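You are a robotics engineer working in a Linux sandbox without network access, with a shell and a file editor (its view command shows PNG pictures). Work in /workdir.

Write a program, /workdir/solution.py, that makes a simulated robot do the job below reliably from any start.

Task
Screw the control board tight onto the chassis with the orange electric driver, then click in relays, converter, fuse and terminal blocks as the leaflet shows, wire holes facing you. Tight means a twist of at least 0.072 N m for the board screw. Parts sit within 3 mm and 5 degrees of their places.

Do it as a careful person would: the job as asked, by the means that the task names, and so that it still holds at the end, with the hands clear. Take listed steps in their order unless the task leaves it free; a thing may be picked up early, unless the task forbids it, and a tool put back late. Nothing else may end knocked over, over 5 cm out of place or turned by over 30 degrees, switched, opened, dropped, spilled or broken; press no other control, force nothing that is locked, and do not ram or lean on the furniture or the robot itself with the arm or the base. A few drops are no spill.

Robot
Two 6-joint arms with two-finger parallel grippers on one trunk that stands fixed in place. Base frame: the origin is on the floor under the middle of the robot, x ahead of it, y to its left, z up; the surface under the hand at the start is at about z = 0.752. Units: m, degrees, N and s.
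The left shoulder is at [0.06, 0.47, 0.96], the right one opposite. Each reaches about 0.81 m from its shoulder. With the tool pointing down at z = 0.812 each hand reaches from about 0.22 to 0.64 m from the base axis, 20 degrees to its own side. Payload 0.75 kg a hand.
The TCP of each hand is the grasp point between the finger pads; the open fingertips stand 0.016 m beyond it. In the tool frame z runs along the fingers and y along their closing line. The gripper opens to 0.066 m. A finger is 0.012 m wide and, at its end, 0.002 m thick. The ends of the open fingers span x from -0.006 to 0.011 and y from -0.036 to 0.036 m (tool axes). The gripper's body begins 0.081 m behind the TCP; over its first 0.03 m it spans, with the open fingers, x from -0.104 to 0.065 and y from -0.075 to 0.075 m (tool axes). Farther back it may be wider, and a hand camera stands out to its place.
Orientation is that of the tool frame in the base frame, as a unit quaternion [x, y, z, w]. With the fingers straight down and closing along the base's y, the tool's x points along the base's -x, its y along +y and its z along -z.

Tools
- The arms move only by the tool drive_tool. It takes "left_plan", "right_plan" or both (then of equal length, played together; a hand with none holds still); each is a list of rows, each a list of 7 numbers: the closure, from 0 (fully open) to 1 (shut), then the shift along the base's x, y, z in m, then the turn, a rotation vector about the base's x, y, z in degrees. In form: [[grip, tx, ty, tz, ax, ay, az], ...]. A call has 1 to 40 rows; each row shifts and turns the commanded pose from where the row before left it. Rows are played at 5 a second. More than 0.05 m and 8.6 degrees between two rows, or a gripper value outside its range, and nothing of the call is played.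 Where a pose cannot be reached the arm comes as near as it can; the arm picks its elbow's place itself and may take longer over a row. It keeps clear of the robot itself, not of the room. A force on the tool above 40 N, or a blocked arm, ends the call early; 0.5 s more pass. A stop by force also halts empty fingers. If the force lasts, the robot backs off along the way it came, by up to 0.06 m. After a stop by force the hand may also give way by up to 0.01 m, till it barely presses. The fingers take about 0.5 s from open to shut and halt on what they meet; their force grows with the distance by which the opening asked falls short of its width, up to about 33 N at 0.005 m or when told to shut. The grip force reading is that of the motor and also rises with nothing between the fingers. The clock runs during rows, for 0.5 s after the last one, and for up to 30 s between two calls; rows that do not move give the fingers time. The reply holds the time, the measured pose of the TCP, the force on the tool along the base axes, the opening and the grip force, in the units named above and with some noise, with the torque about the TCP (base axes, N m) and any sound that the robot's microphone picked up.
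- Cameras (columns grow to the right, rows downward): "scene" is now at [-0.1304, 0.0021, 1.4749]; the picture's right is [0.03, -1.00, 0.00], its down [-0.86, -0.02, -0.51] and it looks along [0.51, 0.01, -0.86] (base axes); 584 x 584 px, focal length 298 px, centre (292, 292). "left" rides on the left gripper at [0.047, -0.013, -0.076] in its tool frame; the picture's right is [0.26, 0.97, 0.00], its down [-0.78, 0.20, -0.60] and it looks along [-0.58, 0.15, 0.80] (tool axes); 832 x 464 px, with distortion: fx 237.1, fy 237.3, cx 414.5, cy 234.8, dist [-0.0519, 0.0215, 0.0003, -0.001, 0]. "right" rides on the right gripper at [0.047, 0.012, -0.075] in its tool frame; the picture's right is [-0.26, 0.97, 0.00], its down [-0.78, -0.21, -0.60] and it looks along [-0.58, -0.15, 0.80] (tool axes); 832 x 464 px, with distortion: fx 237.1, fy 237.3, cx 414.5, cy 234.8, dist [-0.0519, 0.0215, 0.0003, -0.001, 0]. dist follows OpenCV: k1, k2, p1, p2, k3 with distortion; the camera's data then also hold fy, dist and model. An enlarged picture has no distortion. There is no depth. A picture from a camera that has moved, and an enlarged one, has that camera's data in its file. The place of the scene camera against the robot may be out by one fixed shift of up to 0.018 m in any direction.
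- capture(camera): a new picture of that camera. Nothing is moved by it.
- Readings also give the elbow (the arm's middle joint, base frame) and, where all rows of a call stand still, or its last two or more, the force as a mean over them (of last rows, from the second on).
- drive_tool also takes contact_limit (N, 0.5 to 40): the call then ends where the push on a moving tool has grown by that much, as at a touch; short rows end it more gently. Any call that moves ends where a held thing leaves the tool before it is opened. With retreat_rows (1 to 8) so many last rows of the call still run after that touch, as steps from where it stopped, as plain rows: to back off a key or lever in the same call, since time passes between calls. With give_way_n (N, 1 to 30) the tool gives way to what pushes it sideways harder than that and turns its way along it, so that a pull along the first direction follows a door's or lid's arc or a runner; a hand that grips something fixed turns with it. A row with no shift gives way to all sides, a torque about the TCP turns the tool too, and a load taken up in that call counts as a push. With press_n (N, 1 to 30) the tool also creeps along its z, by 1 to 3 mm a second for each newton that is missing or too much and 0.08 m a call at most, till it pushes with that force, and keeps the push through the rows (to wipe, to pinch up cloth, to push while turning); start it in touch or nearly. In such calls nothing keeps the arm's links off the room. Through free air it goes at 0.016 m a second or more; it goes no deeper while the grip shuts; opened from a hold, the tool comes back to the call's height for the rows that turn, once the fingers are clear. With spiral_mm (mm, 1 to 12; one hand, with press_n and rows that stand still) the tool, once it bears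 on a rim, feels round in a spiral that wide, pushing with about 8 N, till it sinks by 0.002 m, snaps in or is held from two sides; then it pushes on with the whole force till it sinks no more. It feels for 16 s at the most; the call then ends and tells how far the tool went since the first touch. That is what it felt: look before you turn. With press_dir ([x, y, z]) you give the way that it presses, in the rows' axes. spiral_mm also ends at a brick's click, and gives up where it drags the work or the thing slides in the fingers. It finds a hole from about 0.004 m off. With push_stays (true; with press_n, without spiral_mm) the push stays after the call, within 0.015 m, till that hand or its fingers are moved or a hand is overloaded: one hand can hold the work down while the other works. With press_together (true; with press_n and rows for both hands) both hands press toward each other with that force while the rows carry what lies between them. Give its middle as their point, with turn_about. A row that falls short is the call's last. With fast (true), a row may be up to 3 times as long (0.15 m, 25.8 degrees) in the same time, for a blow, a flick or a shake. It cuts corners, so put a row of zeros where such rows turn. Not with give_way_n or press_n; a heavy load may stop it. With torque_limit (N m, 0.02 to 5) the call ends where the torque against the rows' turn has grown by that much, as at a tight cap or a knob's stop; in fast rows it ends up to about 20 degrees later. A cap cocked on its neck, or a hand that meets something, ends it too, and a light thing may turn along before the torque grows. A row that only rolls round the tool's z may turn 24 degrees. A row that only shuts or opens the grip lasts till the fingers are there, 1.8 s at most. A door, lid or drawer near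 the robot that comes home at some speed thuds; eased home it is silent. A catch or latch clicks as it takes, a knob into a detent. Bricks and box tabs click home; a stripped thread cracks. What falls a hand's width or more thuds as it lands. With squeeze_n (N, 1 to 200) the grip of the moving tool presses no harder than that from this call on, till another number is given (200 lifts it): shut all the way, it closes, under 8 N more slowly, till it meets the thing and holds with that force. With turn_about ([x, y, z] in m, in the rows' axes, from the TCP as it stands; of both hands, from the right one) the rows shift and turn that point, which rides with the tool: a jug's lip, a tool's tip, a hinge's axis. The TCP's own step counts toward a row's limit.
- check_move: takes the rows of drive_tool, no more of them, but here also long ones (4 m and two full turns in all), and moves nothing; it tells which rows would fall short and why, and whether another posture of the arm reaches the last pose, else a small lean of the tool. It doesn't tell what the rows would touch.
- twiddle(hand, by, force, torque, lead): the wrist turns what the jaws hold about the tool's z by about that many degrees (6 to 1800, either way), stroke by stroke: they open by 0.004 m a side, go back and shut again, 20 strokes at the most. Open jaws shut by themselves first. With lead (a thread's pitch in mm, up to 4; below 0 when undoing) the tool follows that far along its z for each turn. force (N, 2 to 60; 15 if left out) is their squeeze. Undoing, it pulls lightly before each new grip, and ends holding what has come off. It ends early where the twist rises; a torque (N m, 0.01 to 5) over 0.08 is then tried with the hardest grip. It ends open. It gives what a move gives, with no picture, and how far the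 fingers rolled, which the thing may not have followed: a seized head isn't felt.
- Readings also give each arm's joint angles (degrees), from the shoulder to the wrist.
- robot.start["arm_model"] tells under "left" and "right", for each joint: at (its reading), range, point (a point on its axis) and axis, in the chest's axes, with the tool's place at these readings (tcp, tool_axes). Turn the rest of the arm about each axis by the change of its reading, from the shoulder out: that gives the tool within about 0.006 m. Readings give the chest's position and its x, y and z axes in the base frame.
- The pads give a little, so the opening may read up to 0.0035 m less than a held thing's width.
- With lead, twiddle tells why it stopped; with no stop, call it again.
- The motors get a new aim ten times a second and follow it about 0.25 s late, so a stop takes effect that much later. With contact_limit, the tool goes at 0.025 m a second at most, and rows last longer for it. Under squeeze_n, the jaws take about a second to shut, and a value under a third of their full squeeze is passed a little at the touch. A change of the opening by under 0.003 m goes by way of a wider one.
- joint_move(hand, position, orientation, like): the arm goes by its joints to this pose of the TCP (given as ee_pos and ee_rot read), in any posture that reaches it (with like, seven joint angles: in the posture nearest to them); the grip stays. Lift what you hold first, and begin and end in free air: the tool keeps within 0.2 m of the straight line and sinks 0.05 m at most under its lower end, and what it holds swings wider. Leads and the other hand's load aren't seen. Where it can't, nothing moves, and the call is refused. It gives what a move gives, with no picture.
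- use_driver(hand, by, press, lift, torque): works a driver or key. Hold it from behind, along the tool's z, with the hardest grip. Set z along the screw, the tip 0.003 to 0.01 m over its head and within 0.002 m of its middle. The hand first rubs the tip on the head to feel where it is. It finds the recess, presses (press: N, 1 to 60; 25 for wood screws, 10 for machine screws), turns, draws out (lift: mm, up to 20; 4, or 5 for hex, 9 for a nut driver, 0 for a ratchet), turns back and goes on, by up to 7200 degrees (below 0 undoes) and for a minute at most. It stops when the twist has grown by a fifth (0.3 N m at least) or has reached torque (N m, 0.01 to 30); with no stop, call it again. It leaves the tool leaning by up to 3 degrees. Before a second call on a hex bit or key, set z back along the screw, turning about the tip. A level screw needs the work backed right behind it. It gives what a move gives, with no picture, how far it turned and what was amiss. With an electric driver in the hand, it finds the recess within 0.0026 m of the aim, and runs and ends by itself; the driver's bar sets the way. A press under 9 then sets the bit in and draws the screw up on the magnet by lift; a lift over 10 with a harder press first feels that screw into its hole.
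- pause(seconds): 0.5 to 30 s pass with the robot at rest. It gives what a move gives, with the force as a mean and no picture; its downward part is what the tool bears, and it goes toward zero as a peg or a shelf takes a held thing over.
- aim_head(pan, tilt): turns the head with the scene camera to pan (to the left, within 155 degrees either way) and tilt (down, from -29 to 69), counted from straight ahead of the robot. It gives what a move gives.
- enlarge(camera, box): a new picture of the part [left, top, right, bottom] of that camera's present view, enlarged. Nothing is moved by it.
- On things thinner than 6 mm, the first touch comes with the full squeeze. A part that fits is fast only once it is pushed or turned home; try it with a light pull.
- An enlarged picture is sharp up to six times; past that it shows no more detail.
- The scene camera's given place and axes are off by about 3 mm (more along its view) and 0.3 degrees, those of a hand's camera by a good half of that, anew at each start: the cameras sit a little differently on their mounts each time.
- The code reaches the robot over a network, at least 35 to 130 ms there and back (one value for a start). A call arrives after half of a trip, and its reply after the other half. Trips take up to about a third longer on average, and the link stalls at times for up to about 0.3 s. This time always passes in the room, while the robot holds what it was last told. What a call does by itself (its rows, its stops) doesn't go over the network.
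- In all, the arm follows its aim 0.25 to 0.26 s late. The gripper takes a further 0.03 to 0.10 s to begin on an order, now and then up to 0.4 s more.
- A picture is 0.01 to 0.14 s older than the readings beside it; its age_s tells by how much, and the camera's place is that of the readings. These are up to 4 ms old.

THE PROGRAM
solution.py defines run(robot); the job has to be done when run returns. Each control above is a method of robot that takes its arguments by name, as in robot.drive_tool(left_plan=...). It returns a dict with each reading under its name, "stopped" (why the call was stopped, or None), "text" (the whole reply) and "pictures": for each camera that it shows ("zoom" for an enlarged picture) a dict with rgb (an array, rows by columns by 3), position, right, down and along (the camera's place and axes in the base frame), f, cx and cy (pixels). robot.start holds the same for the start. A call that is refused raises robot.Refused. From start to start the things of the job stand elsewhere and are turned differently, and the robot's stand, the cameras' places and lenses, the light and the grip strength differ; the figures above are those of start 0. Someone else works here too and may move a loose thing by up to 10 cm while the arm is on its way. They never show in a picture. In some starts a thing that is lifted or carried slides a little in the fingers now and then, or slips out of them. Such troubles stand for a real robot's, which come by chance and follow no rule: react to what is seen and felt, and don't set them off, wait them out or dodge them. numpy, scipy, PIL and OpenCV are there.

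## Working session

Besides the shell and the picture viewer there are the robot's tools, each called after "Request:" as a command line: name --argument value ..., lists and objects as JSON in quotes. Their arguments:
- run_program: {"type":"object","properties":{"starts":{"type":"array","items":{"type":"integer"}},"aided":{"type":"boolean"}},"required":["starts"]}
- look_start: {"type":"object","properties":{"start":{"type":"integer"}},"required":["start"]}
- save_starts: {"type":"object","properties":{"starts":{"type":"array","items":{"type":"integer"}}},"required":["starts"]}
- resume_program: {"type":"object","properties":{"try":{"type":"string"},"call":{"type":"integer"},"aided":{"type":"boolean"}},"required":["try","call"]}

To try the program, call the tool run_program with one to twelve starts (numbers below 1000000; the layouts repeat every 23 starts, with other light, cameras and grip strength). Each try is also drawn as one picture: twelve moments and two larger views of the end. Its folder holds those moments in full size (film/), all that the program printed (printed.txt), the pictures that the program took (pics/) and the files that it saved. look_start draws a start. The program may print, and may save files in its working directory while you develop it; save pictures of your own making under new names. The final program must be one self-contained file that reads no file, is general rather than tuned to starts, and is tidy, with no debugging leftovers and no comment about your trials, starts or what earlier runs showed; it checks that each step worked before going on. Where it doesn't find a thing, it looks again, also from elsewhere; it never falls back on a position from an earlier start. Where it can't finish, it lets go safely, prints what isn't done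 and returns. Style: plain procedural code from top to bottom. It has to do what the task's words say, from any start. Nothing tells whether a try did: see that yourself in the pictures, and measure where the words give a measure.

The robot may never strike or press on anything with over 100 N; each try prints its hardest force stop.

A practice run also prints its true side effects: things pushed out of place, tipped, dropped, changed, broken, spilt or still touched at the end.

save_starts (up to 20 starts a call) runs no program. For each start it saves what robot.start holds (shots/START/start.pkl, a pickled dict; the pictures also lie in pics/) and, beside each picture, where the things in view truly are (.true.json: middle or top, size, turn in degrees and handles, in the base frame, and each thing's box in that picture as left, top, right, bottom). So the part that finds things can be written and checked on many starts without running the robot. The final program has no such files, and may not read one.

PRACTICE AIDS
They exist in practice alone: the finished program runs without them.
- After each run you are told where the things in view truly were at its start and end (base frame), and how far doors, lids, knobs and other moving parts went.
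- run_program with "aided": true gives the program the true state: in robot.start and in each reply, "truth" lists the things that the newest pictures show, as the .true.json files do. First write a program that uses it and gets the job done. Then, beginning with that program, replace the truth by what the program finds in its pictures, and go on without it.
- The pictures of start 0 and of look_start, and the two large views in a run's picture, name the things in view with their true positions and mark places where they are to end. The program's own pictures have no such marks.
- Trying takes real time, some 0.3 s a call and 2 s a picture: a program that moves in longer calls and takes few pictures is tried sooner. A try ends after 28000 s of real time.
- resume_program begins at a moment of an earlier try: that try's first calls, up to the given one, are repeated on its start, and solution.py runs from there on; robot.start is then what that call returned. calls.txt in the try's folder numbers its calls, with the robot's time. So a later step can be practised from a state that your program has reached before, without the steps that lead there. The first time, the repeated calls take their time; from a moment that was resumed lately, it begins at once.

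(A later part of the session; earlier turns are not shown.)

```bash
cd /workdir; cat src/j_steps.py
```

```text
# ------------------------------------------------------------------ the steps of the job

def near_pictures(job, point, reach):
    """Pictures of the place round a point, from the head and from each hand that is near it."""
    room = around(point, reach)
    near = [arm for arm in job["arms"] if norm(hand_frame(arm)[:3, 3] - point) < 0.3]
    return pinned(job, [scene_picture(job, room)] + [hand_picture(job, arm, room, 900) for arm in near], point)


def hole_is_empty(job, hole):
    """Whether any camera shows a screw hole dark, with its white ring all round it."""
    frame = on_board(job, *hole, 0)
    circles = carry(frame, [circle_edges(0 * Z, radius, "white", 36)[:, AT] for radius in mm(4, 1.6)])
    for picture in near_pictures(job, frame[:3, 3], 0.022):
        pixels = project(picture, circles)
        ring, middle = tone(sample(picture["rgb"], pixels))[..., 0]
        note("ring", np.ptp(ring), ring.min() - middle.max(), np.all(sample(picture["free"], pixels) > 250))  # DEV
        sketch(job, picture, MODELS["screw"], shifted(frame, -Z * 0.011))  # DEV
        if np.ptp(ring) < 0.35 and ring.min() > middle.max() + 0.35:
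            return True
    return False


def see_seated(job, thing, seat, sigma, leeway):
    """Look at a thing that the hand has just left, if need be once more with the arms out of the way; tells whether it
    lies within the leeway of its seat."""
    model, blockers, seen = thing["model"], blockers_for(job, [thing]), False
    point = carry(seat, model["middle"])
    for arms in ([], job["arms"]):
        for arm in sorted(arms, key=lambda arm: -norm(hand_frame(arm)[:3, 3] - point)):
            park(job, arm)
        pictures = near_pictures(job, point, model["radius"] + 0.008)
        if thing["kind"] in PARTS:
            pictures = close_views(pictures, model, point)
        found = search(pictures, model, seat, sigma, blockers, point, 2)
        note("seated", thing["kind"], found["hits"], found["share"], twist_between(seat, found["frame"], point) / spread(1, 1))  # DEV
        for picture in pictures: sketch(job, picture, model, found["frame"], blockers)  # DEV
        if found["share"] > 0.33:
            thing["frame"], seen = found["frame"], True
            if norm(twist_between(seat, found["frame"], point) / leeway) < 1:
                return True
    if not seen:
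        lose(job, thing, point)
        raise Trouble("the " + thing["kind"] + " isn't where the hand left it")
    return False


def on_board(job, x, y, z):
    """A frame on the board as it sits, or will sit, on the chassis."""
    board = things_of(job, "board")[0]
    frame = board["frame"] if board["seat"] else things_of(job, "chassis")[0]["frame"] @ pose(mm(0, 0, 19.8))
    return frame @ pose(mm(x, y, z))


def all_round(frame, step):
    return [frame @ upright(0 * Z, yaw) for yaw in range(0, 360, step)]


def seats_at(job, kind, place):
    """The frames that a screw or part may have at a place on the board when the hand lets go of it. A part faces the
    robot; one without wire holes may also face away, once that has failed several times."""
    if kind == "screw":
        return all_round(on_board(job, *place, -7), 30)
    return all_round(on_board(job, *place, SOCKET_FLOOR), 180 if kind in PRINTS and job["failures"] > 2 else 360)


def board_solids(job):
    return placed(MODELS["board"]["solids"], on_board(job, 0, 0, 0))


def put_aside(job, thing):
    """Move a small thing to a place from which it can go to the board later."""
    kind, ways = thing["kind"], ways_to_take(job, thing)
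    places = SCREW_HOLES[2:] if kind == "screw" else [(x, y) for other, x, y in SOCKETS if other == kind]
    if ways and take(job, ways[0]):
        note("plan", kind, middle_of(thing), "early cost", ways[0]["cost"], "pitch", 180 - lean_of(ways[0]["grip"]), "skew", skew_of(kind, ways[0]["grip"]))  # DEV
        plan = plan_with_stop(job, room_for(job, thing, board_solids(job)), [way_in_hand(ways[0]["arm"])],
                              [seat for place in places for seat in seats_at(job, kind, place)])
        if plan is None:
            raise Trouble("there is no room for the " + kind)
        put_down(job, plan["arm"], [plan["stop"]])


def least_cost(job, thing, extra=(), without=()):
    """How hard a thing is to take with these solids added to the bench and these things gone from it."""
    ways = ways_to_take(dict(job, things=standing(job, without)), thing, extra)
    return ways[0]["cost"] if ways else OUT_OF_REACH


def small_things(job):
    """The loose screws and parts, in the order in which they are needed."""
    return [thing for kind in ("screw", *PARTS) for thing in loose_things(job, kind)]


def in_the_way(job, thing):
    """The small things of which each alone keeps the hands from this one."""
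    near = [other for other in small_things(job) if 0 < norm(middle_of(other) - middle_of(thing)) < 0.14]
    hemmed_in = least_cost(job, thing) >= OUT_OF_REACH
    return [other for other in near if hemmed_in and least_cost(job, thing, without=[other]) < OUT_OF_REACH]


def fetch_out(job):
    """Put aside those screws and parts that the board would cut off from the hands, and what is in their way."""
    parts = [box for kind, x, y in SOCKETS for box in placed(MODELS[kind]["solids"], seats_at(job, kind, (x, y))[0])]
    for kind in HANDLED:
        look_about(job, kind, len(things_of(job, kind)))
        for thing in loose_things(job, kind):
            if thing["model"]["small"] and least_cost(job, thing) > 6:
                inspect(job, thing)
    for _ in range(8):
        small, to_move = small_things(job), []
        for i, thing in enumerate(small):
            earlier = [other for other in small[:i] if other["kind"].split()[-1] != thing["kind"].split()[-1]]
            later = least_cost(job, thing, board_solids(job) + ([] if thing["kind"] == "screw" else parts), earlier)
            now = least_cost(job, thing) if later > 4 else later
            if now < later - 1:
                to_move.append(thing)
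            elif later >= OUT_OF_REACH:
                to_move += in_the_way(job, thing)
        if not to_move:
            return
        put_aside(job, to_move[0])


def seat_board(job):
    seat = on_board(job, 0, 0, 0)
    arm = fetch(job, "board", [seat])
    seat, watcher = bring_over(job, arm, [seat], 0.008)
    for _ in range(5):
        settle(job, arm, hand_for(arm, seat, 0.012), MM)
        push(job, arm, hand_for(arm, seat), 2, 2)
        if norm(twist_between(seat, measure_load(job, arm, watcher)) / spread(2, 1.2)) < 1:
            break
        glide(job, arm, hand_for(arm, seat, 0.016), learn=False)
        measure_load(job, arm, watcher)
    else:
        raise Trouble("the board doesn't go over its pins")
    board = let_go(job, arm)
    if not see_seated(job, board, seat, spread(1.5, 1), spread(1.6, 1)):
        raise Trouble("the board doesn't lie flat on its posts")
    board["seat"] = "chassis"


def check_screw(job, screw):
    hole = screw["seat"]
    if hole_is_empty(job, hole):
        lose(job, screw, on_board(job, *hole, 0)[:3, 3])
        raise Trouble("the screw doesn't stand in its hole")


def set_screw(job, hole):
    """Stand a screw in a hole of the board."""
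    seats = seats_at(job, "screw", hole)
    arm = fetch(job, "screw", seats)
    for _ in range(3):
        seat, watcher = bring_over(job, arm, seats, 0.007)
        feel_in(job, arm, watcher, shifted(seat, Z * 0.007), 0.6 * MM)
        push(job, arm, hand_for(arm, seat, -1.5 * MM), 0.5)
        if (load_frame(arm) - seat)[2, 3] > MM:
            push(job, arm, hand_for(arm, seat, -1.5 * MM), 0.5, stir=1.5 * MM)
        if (load_frame(arm) - seat)[2, 3] < MM and not hole_is_empty(job, hole):
            break
        glide(job, arm, shifted(hand_frame(arm), Z * 0.025), learn=False)
        measure_load(job, arm, watcher)
    else:
        raise Trouble("the screw doesn't go down its hole")
    screw = let_go(job, arm)
    screw["seat"], screw["frame"] = hole, on_board(job, *hole, -11)
    check_screw(job, screw)


def driver_seats(job, hole):
    return all_round(on_board(job, *hole, 3), 10)


def take_driver(job, tasks):
    """Take the driver by the grip that suits most of the tasks, each of which is a list of seats; high up, if the
    other hand will need room on it."""
    for _ in range(4):
        if not loose_things(job, "driver"):
            hunt(job, "driver")
        driver = things_of(job, "driver")[0]
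        room = room_for(job, driver)

        def onward(way):
            efforts = np.array([best_seat(room, way["arm"], way["grip"], way["width"], seats)[0] for seats in tasks])
            height, leeway = (0.195, 0.01) if driver["shaken"] else (0.195 if efforts.max() > 6 else 0.165, 0.03)
            return np.minimum(efforts, 8).sum() + abs(carry(way["grip"], PAD)[2] - height) / leeway

        plan = cheapest(ways_to_take(job, driver), onward)
        if plan is None:
            break
        note("driver plan", plan["arm"]["name"], plan["cost"], carry(plan["grip"], PAD), 180 - lean_of(plan["grip"]), [round(best_seat(room, plan["arm"], plan["grip"], plan["width"], seats)[0], 1) for seats in tasks])  # DEV
        if take(job, plan):
            return plan["arm"]
    raise Trouble("no hand can get at the driver")


def plan_meeting(job, giver, ways):
    """Where the driver is best held out for one of the other hand's ways to grip it, and that grip."""
    taker, driver = other_arm(job, giver), giver["load"]
    room, best = room_for(job, driver), None
    ways = sorted(ways, key=lambda way: way["cost"])
    places = [place for x in (0.28, 0.36, 0.44) for place in all_round(pose((x, 0, MAT + 0.07)), 15)]
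    for spare in mm(5, 0, -3):
        for place in [] if best else places:
            giving = effort(room, giver, hand_for(giver, place), 0.066)
            if giving < (best["cost"] if best else OUT_OF_REACH):
                solids = arm_solids(dict(giver, opening=0.066), joints_for(giver, hand_for(giver, place)))
                beside = room_for(job, driver, [(centre, half + spare) for centre, half in solids])
                way = cheapest(ways, lambda way: giving + effort(beside, taker, place @ way["grip"], 0.066),
                               best["cost"] if best else OUT_OF_REACH)
                best = dict(way, place=place) if way else best
    if best is None:
        raise Trouble("the hands can't meet at the driver")
    note("meeting", best["cost"], best["place"][:3, 3], yaw_of(best["place"]), carry(best["grip"], PAD), best["grip"][:3, 2])  # DEV
    return best["place"], best["grip"]


def hold_out(job, giver, ways):
    """Hold the driver out to the other hand, which comes close in one of these ways to grip it, and looks at it.
    Returns that grip and the picture."""
    taker, driver = other_arm(job, giver), giver["load"]
    place, grip = plan_meeting(job, giver, ways)
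    park(job, taker)
    travel(job, giver, joints_for(giver, hand_for(giver, place)))
    measure_load(job, giver)
    settle(job, giver, hand_for(giver, place), 2 * MM)
    travel(job, taker, joints_for(taker, backed_off("driver", place @ grip), joints_for(taker, place @ grip)))
    sight(job, taker)
    picture = hand_picture(job, taker, around(carry(place, Z * 0.15), 0.09))
    found = search([picture], driver["model"], load_frame(giver), spread(2, 0.7), centre=carry(place @ grip, PAD))
    note("offered", found["hits"], found["share"], twist_between(load_frame(giver), found["frame"], carry(place @ grip, PAD)) / spread(1, 1))  # DEV
    sketch(job, picture, driver["model"], found["frame"])  # DEV
    driver["frame"] = found["frame"] if found["share"] > 0.45 else load_frame(giver)
    return grip, picture


def hand_over(job, giver, seats):
    """Pass the driver to the other hand, in a grip that reaches one of the seats."""
    taker, driver = other_arm(job, giver), giver["load"]
    room = room_for(job, driver)
    grip, _ = hold_out(job, giver, [{"cost": best_seat(room, taker, grip, width, seats)[0], "grip": grip}
                                    for grip, width in grips_for("driver", np.eye(4))])
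    settle(job, taker, driver["frame"] @ grip, 1.5 * MM)
    close_on(job, taker, driver, grip, giver["width"])
    let_go(job, giver)
    park(job, giver)
    measure_load(job, taker)
    return taker


def set_bar(job, arm):
    """See to it that the red end of the driver's bar sticks out, as it must for driving screws in. If the green end
    does, the other hand pinches it in, aslant, with its second finger on the handle just above the red end."""
    other, driver = other_arm(job, arm), arm["load"]
    aslant = pose(mm(3.5, 0, 109), turn(Y, 19))
    ways = [{"cost": abs(pitch - 85) / 15, "grip": aslant @ grip_frame(0 * Z, spin, pitch)}
            for spin in (90, 270) for pitch in (65, 75, 85, 95)]
    for _ in range(4):
        grip, picture = hold_out(job, arm, ways)
        points = carry(driver["frame"], [mm(x, 0, 102) for x in (-26, 26, -18, 18)])
        colours = np.log(sample(picture["rgb"], project(picture, points)) + 10)
        redness = colours[:, 0] - colours[:, 1]
        note("bar", redness)  # DEV
        if redness[1::2].sum() > redness[::2].sum():
            arm["hold"] = arm["hold"] @ upright(0 * Z, 180)
        elif redness[0] < 0.5:
            settle(job, other, driver["frame"] @ grip, 1.5 * MM)
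            play(job, other, [other["aim"]] * 8, np.minimum(np.arange(1, 9) * 0.06, 0.31))
            set_opening(job, other, 0.066)
            glide(job, other, backed_off("driver", hand_frame(other)), learn=False)
        if redness[:2].max() >= 0.5:
            driver["shaken"] = False
            park(job, other)
            return
    raise Trouble("the driver's bar isn't set to drive screws in")


def driver_hand(job, tasks):
    """The arm that holds the driver so that it reaches the first of the tasks."""
    arm = next((arm for arm in job["arms"] if arm["load"]), None) or take_driver(job, tasks)
    if arm["load"]["shaken"]:
        set_bar(job, arm)
    room = room_for(job, arm["load"])
    if best_seat(room, arm, inverse(arm["hold"]), arm["width"], tasks[0])[0] > 9:
        arm = hand_over(job, arm, tasks[0])
    return arm


def drive(job, arm, seat):
    """Press the driver on the screw, which makes it run, till the screw is down on the board and twists back clearly
    more than the joints' friction could feign. Returns that twist, or 0."""
    board = seat[2, 3] - 0.003
    push(job, arm, hand_for(arm, seat, 2.5 * MM), 3, 0)
    heights, twists = [load_frame(arm)[2, 3] - board], [0.0]
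    for count in range(28):
        reply = push(job, arm, hand_for(arm, seat, heights[-1] - 3.3 * MM), 7, 0)
        twist = twists[-1] - np.clip(np.median(twists), 0, 0.07)
        if twist > 0.18 and heights[-1] < 3.5 * MM:
            return twist
        if twist < -0.25 or heights[-1] < -2 * MM or count > 5 and heights[-7] - heights[-1] < 0.5 * MM:
            break
        heights.append(load_frame(arm)[2, 3] - board)
        twists.append(reply[arm["name"] + "_ft_torque"][2])
        note("drive", heights[-1] * 1000, reply[arm["name"] + "_ft_torque"])  # DEV
    return 0.0


def draw_out(job, arm):
    """Lift the bit out of the screw's head, and wait for it if it sticks there."""
    goal = shifted(hand_frame(arm), Z * 0.016)
    glide(job, arm, goal, learn=False)
    for _ in range(5):
        if (goal - hand_frame(arm))[2, 3] > 0.009:
            play(job, arm, [arm["aim"]] * 2)
            note("sticks", (goal - hand_frame(arm))[2, 3] * 1000, arm["force"])  # DEV


def tighten(job, hole):
    if not any(screw["seat"] == hole for screw in things_of(job, "screw")):
        set_screw(job, hole)
    screws = [screw for screw in things_of(job, "screw") if screw["seat"] and not screw["tight"]]
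    screws.sort(key=lambda screw: screw["seat"] != hole)
    tasks = [driver_seats(job, screw["seat"]) for screw in screws]
    arm = driver_hand(job, tasks)
    seat, watcher = bring_over(job, arm, tasks[0], 0.007)
    for _ in range(4):
        measure_tip(job, arm, watcher)
        settle(job, arm, hand_for(arm, seat, 0.009), MM)
        twist = drive(job, arm, seat)
        draw_out(job, arm)
        if twist:
            print("The screw at", hole, "is tight: it twists back with", round(twist, 2), "N m.")
            screws[0]["tight"], screws[0]["frame"] = True, on_board(job, *hole, -16)
            return
        measure_load(job, arm, watcher)
        glide(job, arm, hand_for(arm, seat, 0.013))
        check_screw(job, screws[0])
    arm["load"]["shaken"] = True
    raise Trouble("the screw doesn't get tight")


def driver_is_home(job):
    return any(norm(twist_between(driver["home"], driver["frame"]) / spread(15, 24)) < 1
               for driver in loose_things(job, "driver"))


def return_driver(job):
    """Stand the driver in its holder as it stood, or turned as little as the arm allows."""
    if driver_is_home(job):
        return
    home = things_of(job, "driver")[0]["home"]
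    seats = [upright(carry(home, Z * 0.05) - Z * 0.05, yaw_of(home) + yaw) for yaw in (0, 7, -7, 14, -14)]
    arm = driver_hand(job, [seats])
    easy = [seat for seat in seats if seat_for_load(room_for(job, arm["load"]), arm, [seat])[0] < 3]
    seat, _ = bring_over(job, arm, easy[:1] or seats, 0.064, watched=False)
    for _ in range(3):
        feel_in(job, arm, None, shifted(seat, Z * 0.061), 1.5 * MM)
        push(job, arm, hand_for(arm, seat, 0.05), 1.5)
        if (load_frame(arm) - seat)[2, 3] < 0.053:
            break
        glide(job, arm, hand_for(arm, seat, 0.074), learn=False)
        measure_load(job, arm)
    else:
        raise Trouble("the driver doesn't go down its holder")
    # The tip mustn't be pressed on the holder's floor: that would run the motor.
    glide(job, arm, hand_for(arm, seat, 2 * MM), learn=False)
    see_seated(job, let_go(job, arm), seat, spread(3, (1.5, 1.5, 10)), spread(15, 24))
    if not driver_is_home(job):
        raise Trouble("the driver doesn't stand in its holder")


def press_home(job, arm, seat):
    """Push the part down its socket harder and harder till it clicks; tells whether it did."""
    for force, stir in ((11, 0), (14, 2.5), (19, 0), (24, 2.5)):
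        push(job, arm, hand_for(arm, seat), force, 2, stir * MM)
        if has_clicked(job):
            break
    push(job, arm, hand_for(arm, seat), 2)
    return has_clicked(job)


def grip_higher(job, arm, depth):
    """Take a new grip on a part that stands in its socket, if the fingers would come down on the rim."""
    part, hand = arm["load"], hand_frame(arm)
    rise = depth + 4 * MM - carry(inverse(arm["hold"]), finger_outline(arm["opening"], [0]))[..., 2].min()
    if rise > 2 * MM:
        part["frame"], arm["load"] = load_frame(arm), None
        set_opening(job, arm, opening_for(arm["width"], False))
        settle(job, arm, shifted(hand, Z * rise), MM)
        close_on(job, arm, part, inverse(part["frame"]) @ shifted(hand, Z * rise), arm["width"])
    return rise > 2 * MM


def click_in(job, kind, x, y):
    seats = seats_at(job, kind, (x, y))
    depth = (PARTS[kind][2] - SOCKET_FLOOR) * MM
    arm = fetch(job, kind, seats)
    seat, watcher = bring_over(job, arm, seats, depth)
    job["heard"] = ""
    for _ in range(3):
        stir_in(job, arm, watcher, shifted(seat, Z * depth))
        if press_home(job, arm, seat) or grip_higher(job, arm, depth) and press_home(job, arm, seat):
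            break
        glide(job, arm, hand_for(arm, seat, depth + 0.008), learn=False)
        measure_load(job, arm, watcher)
    else:
        raise Trouble("the " + kind + " doesn't click in")
    part = let_go(job, arm, False)
    if not see_seated(job, part, seat, spread(1, 2), spread(2.4, 4.5)) or not has_clicked(job):
        raise Trouble("the " + kind + " doesn't sit home")
    part["seat"], part["frame"] = (x, y), seat
```

```bash
cd /workdir; cat src/z_run.py; cat dev/env.py; cat build.sh final.sh o.sh
```

```text
# ------------------------------------------------------------------ the job

def new_job(robot):
    start = robot.start
    job = {"robot": robot, "arms": [new_arm("left", 1, start), new_arm("right", -1, start)], "gains": None,
           "heard": "", "misses": [], "lost at": {}, "failures": 0}
    take_readings(job, start)
    for arm in job["arms"]:
        shot = start["pictures"][arm["name"]]
        arm["view"] = as_picture(shot, given_frame(shot))
        arm["mount"] = arm["given mount"] = inverse(chain(arm, arm["q"])[0]) @ given_frame(shot)
        arm["aim"] = arm["q"] - lag(arm, arm["q"], 0)
        arm["park"] = joints_for(arm, pointing(arm, arm["shoulder"] + [0.2, 0.14 * arm["side"], 0.13], 10))
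    lowest = min(hand_frame(arm)[2, 3] for arm in job["arms"])
    unseen = {"solids": [solid(0 * Z, (3, 3, min(lowest - 0.05, 0.98)))]}
    counts = {"screw": 4, "blue relay": 2, "yellow relay": 2}
    job["things"] = [new_thing("bench", np.eye(4), unseen)]
    job["things"] += [new_thing(kind) for kind in MODELS for _ in range(counts.get(kind, 1))]
    return job


def look_round(job):
    """Move the arms out of the way and find the things on the bench."""
    for arm in job["arms"]:
        park(job, arm)
    for pan, tilt in ((0, 50), (8, 44), (-8, 56)):
        job["robot"].aim_head(pan=pan, tilt=tilt)
        shot = job["robot"].capture(camera="scene")["pictures"]["scene"]
        job["scene"] = as_picture(shot, given_frame(shot))
        job["tiles"] = bench_tiles(job["scene"])
        bench = {"solids": [solid(0 * Z, (3, 3, MAT)), solid(0 * Z, (2 * DECK_FRONT, 1.3, DECK_TOP))]}
        job["things"] = [new_thing("bench", np.eye(4), bench)] + [new_thing(old["kind"]) for old in job["things"][1:]]
        survey(job)
        if all(loose_things(job, kind) for kind in ("chassis", "holder")):
            return
    raise Trouble("the chassis or the driver's holder isn't to be seen")


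def calibrate(job, arm):
    """Learn how the hand truly lies against its readings, by looking at the chassis from several sides."""
    point = things_of(job, "chassis")[0]["frame"][:3, 3] + Y * 0.03 * arm["side"]
    park(job, other_arm(job, arm))
    mounted, sightings = False, 0
    for slope, spin, reach in ((60, 0, 0.26), (45, 45, 0.22), (45, -45, 0.22), (75, 0, 0.2), (40, 0, 0.3),
                               (50, 25, 0.26), (50, -25, 0.26), (35, 10, 0.2)):
        q = viewpoint(job, arm, point, reach, (slope, slope - 15), (spin,)) if sightings < 4 else None
        if q is not None:
            travel(job, arm, q)
            fingers = carry(hand_frame(arm), around(Z * 0.005, 0.05))
            mounted = mounted or learn_mount(arm, [hand_picture(job, arm), hand_picture(job, arm, fingers)])
            sightings += mounted and sight(job, arm)
    if sightings < 2:
        raise Trouble("the " + arm["name"] + " hand's camera doesn't make out the chassis")


def put_away(job, arm):
    """Put what the hand holds in a safe place."""
    thing = arm["load"]
    if thing["kind"] == "driver":
        return_driver(job)
    elif thing["kind"] == "board":
        put_down(job, arm, [thing["home"]])
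    else:
        measure_load(job, arm)
        room = room_for(job, thing)
        sides = [stops for stops in stops_for(job, thing)
                 if stops and seat_for_load(room, arm, stops)[0] < OUT_OF_REACH]
        put_down(job, arm, (sides + [[thing["home"]]])[0])


def lift_clear(job, arm):
    """Raise a hand that is close to the things on the bench."""
    for _ in range(3):
        goal = shifted(hand_frame(arm), Z * 0.028)
        close = clearance(arm, arm["q"], present_shape(arm), obstacles_for(job)) < 0.012
        if close and line_joints(arm, arm["q"], goal):
            glide(job, arm, goal, learn=False)


def tidy_up(job):
    """After a step has gone wrong: empty the hands and look at the bench anew."""
    for arm in job["arms"]:
        lift_clear(job, arm)
    for arm in job["arms"]:
        if arm["load"]:
            put_away(job, arm)
    if "tiles" in job:
        survey(job)


def attempt(job, name, step, *details):
    """Do a step, and again from a fresh look if it goes wrong; tells whether it is done."""
    for failures in range(6):
        job["failures"] = failures
        try:
            if failures:
                tidy_up(job)
            step(job, *details)
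            return True
        except Exception as trouble:
            print("While trying to", name + ":", trouble)
            if not isinstance(trouble, Trouble): import traceback; traceback.print_exc(file=sys.stdout)  # DEV
            save(job, "trouble")  # DEV
    return False


def set_down_here(job, arm):
    """Lower the load till it touches whatever is under it, and let go."""
    height = lowest_point(arm["load"]["model"], load_frame(arm)) - MAT
    glide(job, arm, shifted(hand_frame(arm), -Z * height), 0.02, learn=False, contact_limit=8)
    let_go(job, arm)


def stand_down(job):
    """Leave both hands empty and clear of the work."""
    for unload in (put_away, put_away, set_down_here):
        for arm in sorted(job["arms"], key=lambda arm: not arm["load"]):
            try:
                lift_clear(job, arm)
                if arm["load"]:
                    unload(job, arm)
                park(job, arm)
            except Exception as trouble:
                print("While clearing the", arm["name"], "hand:", trouble)


def steps_of(job):
    steps = [("find the things", look_round)]
    steps += [("calibrate the " + arm["name"] + " hand", calibrate, arm) for arm in job["arms"][::-1]]
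    steps += [("fetch out what is hard to reach", fetch_out), ("seat the board", seat_board)]
    steps += [(f"set a screw at {hole}", set_screw, hole) for hole in SCREW_HOLES]
    steps += [(f"tighten the screw at {hole}", tighten, hole) for hole in SCREW_HOLES[::-1]]
    steps += [("put the driver back", return_driver)]
    return steps + [(f"click in the {kind} at {x, y}", click_in, kind, x, y) for kind, x, y in SOCKETS]


def run(robot):
    job = new_job(robot)
    steps = steps_of(job)
    while steps and attempt(job, *steps[0]):
        steps.pop(0)
    stand_down(job)
    print("Not done: " + "; ".join(step[0] for step in steps) if steps else "The control unit is put together.")
import glob,sys
sys.path.insert(0,'/workdir/dev')
for f in sorted(glob.glob('/workdir/src/[a-z]_*.py'))+['/workdir/dev/hooks.py']: exec(compile(open(f).read(),f,'exec'))
DEV['sk']=False
def bgr(p): return np.clip(p['rgb'][:,:,::-1],0,255).astype(np.uint8)
def show(name,ims,cols=1,sc=1):
    ims=[cv2.resize(i,None,fx=sc,fy=sc,interpolation=cv2.INTER_CUBIC if sc>1 else cv2.INTER_AREA) for i in ims]
    H=max(i.shape[0] for i in ims);W=max(i.shape[1] for i in ims)
    ims=[cv2.copyMakeBorder(i,0,H-i.shape[0],0,W-i.shape[1],0) for i in ims]
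    while len(ims)%cols: ims.append(ims[0]*0)
    cv2.imwrite('/workdir/view/'+name+'.jpg',np.vstack([np.hstack(ims[i:i+cols]) for i in range(0,len(ims),cols)]),[cv2.IMWRITE_JPEG_QUALITY,88])
def pk(p): return Fat(open(sorted(glob.glob('/workdir/runs/'+p))[-1],'rb')).load()
def log(run):
    f=open(sorted(glob.glob('/workdir/runs/'+run+'/log2.pkl'))[-1],'rb');L=[]
    while True:
        try: L.append(pickle.load(f))
        except EOFError: return L
def adjust(make,P,pics,frame,sig=spread(0.3,0.05),reaches=(10,8,6,5,4,3,3),free=None,prior=0.05,blockers=()):
    """fit the numbers P of a model make(**P); each picture may shift by sig"""
    ks=free or list(P);P=dict(P);F0=frame if isinstance(frame,list) else [frame]*len(pics);T=list(F0)
    for reach in reaches:
        M=make(**P);D=[]
        for k in ks:
            e=make(**dict(P,**{k:P[k]+1e-4}))['edges'];D.append((e[:,AT]-M['edges'][:,AT])/1e-4 if len(e)==len(M['edges']) else 0*M['edges'][:,AT])
        D=np.stack(D,-1);H=np.eye(len(ks))*prior;g=np.zeros(len(ks));sh=[]
        for i,pic in enumerate(pics):
            r=fit([pic],M,T[i],sig,(reach,),blockers,prior=F0[i]);T[i]=F=r['frame'];sh.append(r['share'])
            keep,found,n,w=match_edges(pic,M,F,reach,blockers)
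            if not len(keep): continue
            pts=carry(F,M['edges'][keep,AT]);loc=carry(inverse(pic['frame']),pts)
            pull=(np.c_[n,-(n*loc[:,:2]).sum(1)/loc[:,2]]*pic['f']/loc[:,2:])@pic['frame'][:3,:3].T
            A=np.c_[pull,np.cross(pts-F0[i][:3,3],pull)];B=np.einsum('ni,nik->nk',pull@F[:3,:3],D[keep]);m=((found-project(pic,pts))*n).sum(1)
            w=w/(1+(m/(reach/2.5))**2)**2
            U=np.linalg.inv(A.T@(A*w[:,None])+np.diag(sig**-2.));W=B.T@(A*w[:,None])
            H+=B.T@(B*w[:,None])-W@U@W.T;g+=B.T@(w*m)-W@U@(A.T@(w*m)-twist_between(F0[i],F)/sig**2)
        for k,d in zip(ks,np.linalg.solve(H,g)): P[k]+=d
    print({k:round(float(P[k]),2) for k in ks},np.array(sh))
    return P,T
def cast(pic,uv,point,normal):
    e=pic['frame'][:3,3];w=rays(pic,uv);return e+w*(((point-e)@normal)/(w@normal))[...,None]
import json
def fromfile(f,frame,g):
    p=json.load(open(f[:-4]+'.json'));p['rgb']=cv2.imread(f)[:,:,::-1];return as_picture(p,given_frame(p) if frame is None else frame,g)
def rectify(p,F,z,xr,yr,s=8):
    xs=np.arange(xr[1],xr[0],-1/s);ys=np.arange(yr[1],yr[0],-1/s);A,B=np.meshgrid(xs,ys,indexing='ij')
    im=np.clip(255*(np.clip(sample(p['rgb'],project(p,carry(F,np.stack([A,B,A*0+z],-1)*MM))),0,255)/255)**.6,0,255).astype(np.uint8)[:,:,::-1].copy()
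    for x in range(int(np.ceil(xr[0]/10))*10,xr[1],10): v=int((xr[1]-x)*s);im[v:v+1,::5]=(255,0,255);cv2.putText(im,str(x),(0,v),0,.4,(0,255,255))
    for y in range(int(np.ceil(yr[0]/10))*10,yr[1],10): u=int((yr[1]-y)*s);im[::5,u:u+1]=(255,0,255);cv2.putText(im,str(y),(u,10),0,.4,(0,255,255))
    return im

import functools,io,contextlib
@functools.lru_cache(None)
def tape(run):
    L={l[0]:l for l in log(run)};ns=[n for n in L if L[n][1] in('enlarge','capture')]
    fs=sorted(glob.glob('/workdir/runs/%s/pics/*.png'%run),key=lambda f:int(os.path.basename(f).split('_')[0]))
    return L,dict(zip(ns,fs[-len(ns):]))
class Tape:
    Refused=KeyError
    def __init__(s,run): s.L,s.P=tape(run)
    def __getattr__(s,name):
        def call(**k):
            DEV['n']+=1;n=DEV['n'];assert s.L[n][1]==name,(n,name,s.L[n][1]);r=dict(s.L[n][3])
            if n in s.P:
                assert k['camera']==s.L[n][2]['camera']
                p=json.load(open(s.P[n][:-4]+'.json'));p['rgb']=cv2.imread(s.P[n])[:,:,::-1];r['pictures']={'zoom':p,k['camera']:p}
            return r
        return call
def snaps(runs,name):
    return [(f.split('/')[-2],int(f.split('/')[-1][3:7])) for f in sorted(glob.glob('/workdir/runs/%s/fn_*_%s.pkl'%(runs,name)))]
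def snap(run,n,name):
    n=max(m for _,m in snaps(run,name) if m<=n)
    job,a,k=pk('%s/fn_%04d_%s.pkl'%(run,n,name));job['robot']=Tape(run);job.setdefault('lost at',{});DEV['n']=n
    for x in job['arms']: x.setdefault('first hold',x['hold'])
    return job,a,k
def replay(run,n,name):
    job,a,k=snap(run,n,name)
    try: r=globals()[name](job,*a,**k)
    except Trouble as e: r=e;print('Trouble',e)
    return job,a,r
def quiet(): return contextlib.redirect_stdout(io.StringIO())
def true_at(run,n,name,near=None):
    L=tape(run)[0]
    for m in range(n,0,-1):
        T=[t for t in (L[m][3].get('truth') or [] if m in L else []) if name in t['name'] and (near is None or norm(np.array(t['centre'])-near)<0.05)]
        if T: return T[0] if near is None else min(T,key=lambda t:norm(np.array(t['centre'])-near))
#!/bin/bash
# build.sh <dev script>: development build
cd /workdir && cat src/[a-z]_*.py dev/hooks.py "$@" > solution.py && python3 -c "import ast;ast.parse(open('solution.py').read())" && python3 -c "exec(open('solution.py').read())"
#!/bin/bash
cd /workdir && cat src/[a-z]_*.py | grep -v '# DEV$' > solution.py && python3 -c "exec(open('solution.py').read())" && wc -l solution.py && awk 'length>120{print FILENAME": "FNR": "length}' solution.py
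#!/bin/bash
# o.sh run from to [extra exclude]
grep -v -E "  try |glide miss|^\[[0-9]+\] (pin|stock|marks|sight|saved over${4:+|$4})" runs/$1/out.txt | awk -v a="$2" -v b="$3" '{ if (match($0,/^\[[0-9]+\]/)) n=substr($0,2,RLENGTH-2)+0; if (n>=a && n<=b) print }' | sed -E 's/\[ +/[/g; s/ +/ /g' | cut -c1-200
```

```bash
cd /workdir; grep -n -E "found|stock|While|plan|slip|moved" runs/042_start187/out.txt | sed -E 's/\[ +/[/g; s/ +/ /g' | cut -c1-180 | head -90; cat src/d_models.py
```

```text
6:[17] found chassis [479.43 1.7 759.49] -0.0402 0.364 317 0.737 1.08
9:[17] found holder [625.61 -329.27 775.01] -0.0603 0.0904 111 0.881 1.19
11:[17] found driver [623.95 -286.59 911.74] 180 0.396 153 0.95 1.27
13:[17] found leaflet [788.26 -88.47 875. ] 1.91 0.244 115 0.742 1.06
15:[17] found board [394.73 324.93 758.56] -1.61 0.309 560 0.889 1.23
17:[17] found terminal tray [463.25 -318.19 744.01] 0.0641 0.431 87 0.946 1.24
21:[17] found relay tray [583.46 320.79 743.99] -0.0299 0.0597 78 0.848 1.15
27:[17] found screw plate [355.33 -268.68 746. ] -0.152 0.0322 70 0.787 1.09
30:[17] found blue relay [548.89 366.44 761.49] -61.1 0.0706 62 1 1.91
31:[17] found blue relay [604.08 319.43 761.49] 11.1 0.0594 60 0.984 1.86
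38:[17] found yellow relay [626.6 91.75 757.5 ] -50.7 0.052 72 0.911 1.73
39:[17] found yellow relay [456.23 462.62 757.5 ] -1.29 0.0794 77 0.885 1.52
45:[17] found converter [699.21 192.9 749. ] -55.9 0.0714 71 0.973 1.67
49:[17] found fuse [592.25 515.95 753. ] -27.7 0.0498 58 0.906 1.5
53:[17] found green terminal block [547.63 -382.39 751. ] 22 0.0513 65 0.97 1.83
57:[17] found grey terminal block [326.84 -47.88 751. ] 15.9 0.0294 42 0.778 1.55
61:[17] found orange terminal block [507.3 -177.58 751. ] 4.93 0.0528 50 0.893 1.6
68:[17] found screw [390.44 -433.01 752. ] 0.312 0.024 21 0.84 1.48
69:[17] found screw [303.35 -355.49 752. ] 0.329 0.0252 21 0.778 1.44
70:[17] found screw [393.47 -484.35 752. ] 2 0.0307 21 0.75 1.42
71:[17] found screw [288.32 100.64 752. ] 0.808 0.00817 15 0.652 1.36
96:[38] plan board [0.39 0.32 0.76] left cost 0.639 pitch 30 width 0.027 skew 0 stop None
104:While trying to seat the board: the board has left the left hand
106:[59] stock holder 102 113 1.21
107:[59] stock driver 155 161 1.28
108:[59] stock leaflet 114 154 1.06
109:[59] stock board rest 15 68 0.553
110:[59] stock terminal tray 88 92 1.25
111:[59] stock relay tray 84 89 1.23
112:[59] stock screw plate 72 89 1.11
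113:[59] stock blue relay 61 61 1.9
114:[59] stock blue relay 59 60 1.84
115:[59] stock yellow relay 71 79 1.69
116:[59] stock yellow relay 75 88 1.48
117:[59] stock converter 73 73 1.7
118:[59] stock fuse 58 64 1.52
119:[59] stock green terminal block 64 67 1.82
120:[59] stock grey terminal block 44 55 1.56
121:[59] stock orange terminal block 49 56 1.58
122:[59] stock screw 21 25 1.5
123:[59] stock screw 21 27 1.45
124:[59] stock screw 19 28 1.36
125:[59] stock screw 15 23 1.36
127:[59] found board [393.14 326.39 758.46] -2.35 0.292 562 0.892 1.23
133:[59] found board rest [579.73 268.95 743. ] -0.557 0.0255 31 0.689 0.958
134:[59] plan board [0.39 0.33 0.76] left cost 0.653 pitch 27 width 0.027 skew 0 stop None
172:[93] plan screw [0.29 0.1 0.75] left cost 0.281 pitch 15 width 0.009 skew 0 stop None
210:[124] plan screw [0.39 -0.48 0.75] right cost 1.05 pitch 37.5 width 0.009 skew 0 stop None
248:[155] plan screw [0.39 -0.43 0.75] right cost 0.363 pitch 15 width 0.009 skew 0 stop None
285:[184] plan screw [0.3 -0.36 0.75] right cost 0.0408 pitch 0.0252 width 0.009 skew 0 stop None
327:[217] driver plan right 8.39 [0. 0. 0.17] 85 [np.float64(0.9), np.float64(0.9), np.float64(0.9), np.float64(4.7)]
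574:[381] plan blue relay [0.55 0.37 0.76] left cost 0.733 pitch 22.5 width 0.021 skew 0 stop None
579:While trying to click in the blue relay at (48.3, 56.3): the blue relay isn't where it was seen
581:[398] stock holder 100 113 1.19
582:[398] stock driver 158 163 1.28
583:[398] stock leaflet 114 154 1.06
584:[398] stock board rest 44 48 1.16
585:[398] stock terminal tray 89 92 1.26
586:[398] stock relay tray 84 88 1.24
587:[398] stock screw plate 74 89 1.13
588:[398] stock blue relay 57 60 1.84
589:[398] stock yellow relay 72 79 1.7
590:[398] stock yellow relay 78 88 1.52
591:[398] stock converter 72 73 1.69
592:[398] stock fuse 58 64 1.47
593:[398] stock green terminal block 63 67 1.78
594:[398] stock grey terminal block 44 55 1.56
595:[398] stock orange terminal block 48 56 1.59
596:[398] plan blue relay [0.6 0.32 0.76] left cost 1.44 pitch 30 width 0.028 skew 0 stop (array([0.33, 0.01, 0.74]), np.float64(0.0))
617:[415] plan blue relay [0.33 0.01 0.76] left cost 0.427 pitch 30 width 0.021 skew 0 stop None
649:[441] plan yellow relay [0.46 0.46 0.76] left cost 0.888 pitch 45 width 0.028 skew 0 stop None
682:[469] plan yellow relay [0.63 0.09 0.76] left cost 2.88 pitch 45 width 0.021 skew 0 stop None
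718:[513] stock holder 103 116 1.19
719:[513] stock driver 155 163 1.27
720:[513] stock leaflet 114 154 1.06
721:[513] stock board rest 46 48 1.2
722:[513] stock terminal tray 87 92 1.24
723:[513] stock relay tray 86 89 1.26
724:[513] stock screw plate 73 89 1.12
725:[513] stock converter 72 73 1.69
726:[513] stock fuse 58 64 1.47
727:[513] stock green terminal block 64 67 1.84
728:[513] stock grey terminal block 44 55 1.54
729:[513] stock orange terminal block 49 56 1.58
753:While trying to click in the blue relay at (48.3, -56.3): no blue relay is to be seen
755:[577] stock holder 102 113 1.21
756:[577] stock driver 155 162 1.27
757:[577] stock leaflet 114 154 1.06
758:[577] stock board rest 26 37 0.955
759:[577] stock terminal tray 88 92 1.25


# ------------------------------------------------------------------ what the things look like (sizes in mm)

# Colour under even light, and how much its brightness counts beside its hue.
COLOURS = {"mat": ((95, 130, 168), 0.2), "board": ((28, 130, 58), 0.15), "white": ((230, 228, 226), 0.7),
           "black": ((24, 24, 25), 0.5), "teal": ((72, 117, 108), 0.3), "steel": ((118, 125, 142), 0.3),
           "yellow": ((210, 170, 32), 0.1), "green": ((62, 125, 52), 0.2), "grey": ((112, 114, 120), 0.3),
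           "orange": ((190, 85, 26), 0.1), "blue": ((32, 68, 150), 0.2), "red": ((160, 28, 32), 0.1),
           "tray": ((48, 47, 50), 0.4), "pale": ((190, 190, 190), 0.25), "paper": ((212, 209, 205), 0.2),
           "metal": ((150, 150, 152), POLISHED)}
MAT = 0.74
DECK_FRONT, DECK_TOP = 0.195, 0.828     # the plate that carries the arms

# Colour, size and socket height of the parts as they sit on the board: x away from the robot, y to its left.
PARTS = {"blue relay": ("blue", (28, 21, 35), 10), "yellow relay": ("yellow", (28, 21, 35), 10),
         "converter": ("pale", (25, 40, 18), 8), "fuse": ("red", (12, 28, 26), 11),
         "green terminal block": ("green", (14, 40, 22), 9), "grey terminal block": ("grey", (14, 26, 22), 9),
         "orange terminal block": ("orange", (14, 20, 22), 9)}
# The print on the parts' tops: its letters, their width, and whether they are lighter (1) or darker (-1) than the part.
PRINTS = {"blue relay": ("12V", 13.2, 1), "yellow relay": ("24V", 13.2, -1), "converter": ("DC", 11.2, -1),
          "fuse": ("5 A", 12.5, 1)}
# The leaflet's plan, in its order.
SOCKETS = [("blue relay", 48.3, 56.3), ("yellow relay", 48.3, 19), ("yellow relay", 48.3, -19),
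           ("blue relay", 48.3, -56.3), ("converter", -1.8, 58.1), ("fuse", -1.8, -55.3),
           ("green terminal block", -57, 48), ("grey terminal block", -57, -6), ("orange terminal block", -57, -52.2)]
SOCKET_FLOOR = 2.7
SCREW_HOLES = [(63, 100), (-63, 100), (63, -100), (-63, -100)]
PINS = [(18, -100), (18, 100)]
WEIGHTS = {"board": 2.0, "driver": 2.5}
HANDLED = ("board", "driver", "screw", *PARTS)


def mm(*numbers):
    return np.array(numbers, float) * MM


def new_model(edges, solids, colour, middle, size, rests):
    """middle and size tell where the colour is; rests are the ways that it can lie: (turn, height of the middle
    over the ground, degrees round the vertical after which it looks the same)."""
    edges = np.vstack(edges)
    return {"edges": edges, "solids": solids, "colour": colour, "middle": mm(*middle), "size": size * MM,
            "small": size < 50, "radius": norm(edges[:, AT] - mm(*middle)).max(), "rests": rests}


def board_model():
    edges, solids = [rectangle_edges(0 * Z, mm(150, 220), "board", 40)], [solid(mm(0, 0, -1.6), mm(150, 220, 1.6))]
    for x, y in SCREW_HOLES + PINS:
        edges += [circle_edges(mm(x, y, 0.1), 5.1 * MM, "white", 32),
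                  circle_edges(mm(x, y, 0.1), 3 * MM, "white", 24, -1)]
    for kind, x, y in SOCKETS:
        colour, size, height = PARTS[kind]
        size = mm(size[0] + 4.6, size[1] + 4.6, height)
        edges.append(box_edges(mm(x, y, 0), size, colour if "terminal" in kind else "black", (8, 8, 2)))
        solids.append(solid(mm(x, y, 0), size))
    edges.append(rectangle_edges(mm(-2, 0, 28), mm(9.3, 34.4), "yellow", 6))
    solids += [solid(mm(-2, 0, 0), mm(13, 34.4, 28)), solid(mm(-2, 0, 0), mm(27, 24, 22))]
    return new_model(edges, solids, "board", (0, 0, 0), 185, [(np.eye(3), 21.6, 360)])


def chassis_model():
    edges = [box_edges(mm(0, 0, -12), mm(228, 307, 12), "black", (30, 30, 0)),
             rectangle_edges(0 * Z, mm(220.6, 300.4), "teal", 30),
             box_edges(0 * Z, mm(170, 250, 11.8), "steel", (30, 30, 0))]
    solids = [solid(mm(0, 0, -12), mm(228, 307, 12))]
    for a in (1, -1):
        solids += [solid(mm(a * 83.8, 0, 0), mm(2.4, 250, 11.8)), solid(mm(0, a * 123.8, 0), mm(170, 2.4, 11.8))]
        for b in (1, -1):
            for foot, size in ((mm(a * 91.9, b * 90, 0), mm(11.3, 23.4, 6.6)),
                               (mm(a * 60, b * 131.8, 0), mm(23.4, 11.3, 6.6))):
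                edges.append(box_edges(foot, size, "white", (4, 4, 0)))
                solids.append(solid(foot, size))
            solids.append(solid(mm(a * 102, b * 142, 0), mm(8, 8, 2)))
    edges += [circle_edges(mm(x, y, 18.5), 2.16 * MM, "black", 12) for x, y in SCREW_HOLES]
    solids += [solid(mm(x, y, 0), mm(9, 9, 18.3)) for x, y in SCREW_HOLES]
    solids += [solid(mm(x, y, 0), mm(6, 6, 27)) for x, y in PINS]
    return new_model(edges, solids, "steel", (0, 0, 0), 220, [(np.eye(3), 12, 180)])


def box_model(colour, size, topples=False):
    x, y, z = size
    rests = [(np.eye(3), z / 2, 180)] + topples * [(turn(Y, 90), x / 2, 180), (turn(X, 90), y / 2, 180)]
    return new_model([box_edges(0 * Z, mm(*size), colour, 10 if topples else 24, topples)], [solid(0 * Z, mm(*size))],
                     colour, (0, 0, z / 2), norm(size) * 0.7, rests)


def holder_model():
    """The driver stands in the hole at +y, a hand screwdriver in the other one."""
    model = box_model("black", (70, 190, 70))
    model["solids"].append(solid(mm(0, -43, 0), mm(36, 36, 198)))
    return model


def tray_model(x, y):
    solids = [solid(0 * Z, mm(x, y, 4))]
    for side in (-1, 1):
        solids += [solid(mm(side * (x - 5) / 2, 0, 0), mm(5, y, 8)), solid(mm(0, side * (y - 5) / 2, 0), mm(x, 5, 8))]
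    rim = box_edges(mm(0, 0, 4.3), mm(x, y, 4.7), "black", (16, 30, 0))
    return new_model([rim], solids, "tray", (0, 0, 4), (x + y) / 2, [(np.eye(3), 4, 180)])


def rest_model():
    """A plate with two rails, on which the board waits."""
    solids = [solid(0 * Z, mm(121, 161, 3))] + [solid(mm(0, y, 0), mm(118, 12, 20)) for y in (-66, 66)]
    return new_model([box_edges(0 * Z, mm(121, 161, 3), "black", (24, 24, 0))], solids, "black", (0, 0, 3), 140,
                     [(np.eye(3), 3, 180)])


def leaflet_model():
    """A sheet that leans back from its lower edge."""
    up = turn(Y, 30) @ Z
    edges = [rectangle_edges(up * 0.1485 + Z * 0.006, mm(297, 420), "white", 40, axes=(up, Y, np.cross(up, Y)))]
    solids = [(pose(up * 0.1485 + mm(6, 0, 2), turn(Y, 30)), mm(6, 212, 152)), solid(mm(150, 0, 0), mm(80, 424, 190))]
    return new_model(edges, solids, "paper", (74, 0, 135), 380, [(np.eye(3), 135, 360)])


def screw_model():
    """The tip is the origin."""
    profile = [(0, 0), (2.1, 0), (2.45, 0.5), (2.45, 16), (4.5, 16), (4.5, 18.5), (3.2, 20), (0, 20)]
    solids = [solid(0 * Z, mm(3.4, 3.4, 16)), solid(mm(0, 0, 16), mm(6.4, 6.4, 3))]
    edges = turned_edges(profile, "metal", 30, sides=32)
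    edges[norm(edges[:, :2]) < 3 * MM, LIGHT] = THREADED
    return new_model([edges], solids, "metal", (0, 0, 12), 15, [(np.eye(3), 12, 1), (turn(Y, 82), 4, 360)])


def driver_model():
    """The tip of the bit is the origin."""
    handle = [(0, 112), (0.1, 112), (3, 112.8), (5.2, 115), (6, 118), (6, 214), (5.2, 217), (3, 219.2), (0.1, 220),
              (0, 220)]
    bit = [(0, 0), (0.6, 0), (3, 6), (3, 22), (3.5, 22), (3.5, 84)]
    solids = [solid(0 * Z, mm(1, 1, 86)), solid(mm(0, 0, 86), mm(24, 24, 26)),
              solid(mm(-5, 0, 98.0), mm(51.1, 7.7, 8.3)), solid(mm(0, 0, 114), mm(38, 38, 104))]
    edges = [turned_edges(handle, "orange", 36, 15 * MM), turned_edges(bit, "metal", 60),
             box_edges(mm(-22.0, 0, 98.0), mm(17.1, 7.7, 8.3), "red", 4),
             *(rectangle_edges(way * 21.1 * MM + Z * 0.158, mm(27, 64.5), "black", 10, axes=(X, Z, way))
               for way in (Y, -Y))]
    return new_model(edges, solids, "orange", (0, 0, 166), 75,
                     [(np.eye(3), 172, 360)] + [(turn(axis, 90), 21, 360) for axis in (X, -X, Y, -Y)])


def finger_outline(opening, back):
    """The four long edges of both fingers, at these distances from the tips: [finger, edge, distance, xyz]."""
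    tips = np.array([[-1.4, -0.1, 15.7], [8.2, -0.1, 15.7], [-1.4, 2.8, 15.7], [8.2, 2.8, 15.7]]) * MM
    slopes = np.array([[-0.348, 0.095, -1], [0.28, 0.095, -1], [-0.3, 0.403, -1], [0.213, 0.403, -1]])
    finger = tips[:, None] + slopes[:, None] * np.asarray(back)[:, None] + Y * opening / 2
    return np.array([finger, finger * [1, -1, 1]])


def finger_model(opening):
    edges = []
    for finger in finger_outline(opening, mm(0, 32)):
        edges += [line_edge(*finger[0], X, -Z, -Z, "black", 16), line_edge(*finger[3], -X, -Z, -Z, "black", 16),
                  line_edge(finger[0, 0] + X * MM, finger[1, 0] - X * MM, -Z, -Z, -Z, "black", 6)]
    return {"edges": np.vstack(edges)}


# In the order in which they are looked for.
MODELS = {"chassis": chassis_model(), "holder": holder_model(), "driver": driver_model(), "leaflet": leaflet_model(),
          "board": board_model(), "board rest": rest_model(),
          "terminal tray": tray_model(80.5, 230), "relay tray": tray_model(126, 260),
          "screw plate": box_model("grey", (40, 130, 12)),
          **{kind: box_model(*PARTS[kind][:2], True) for kind in PARTS}, "screw": screw_model()}
```

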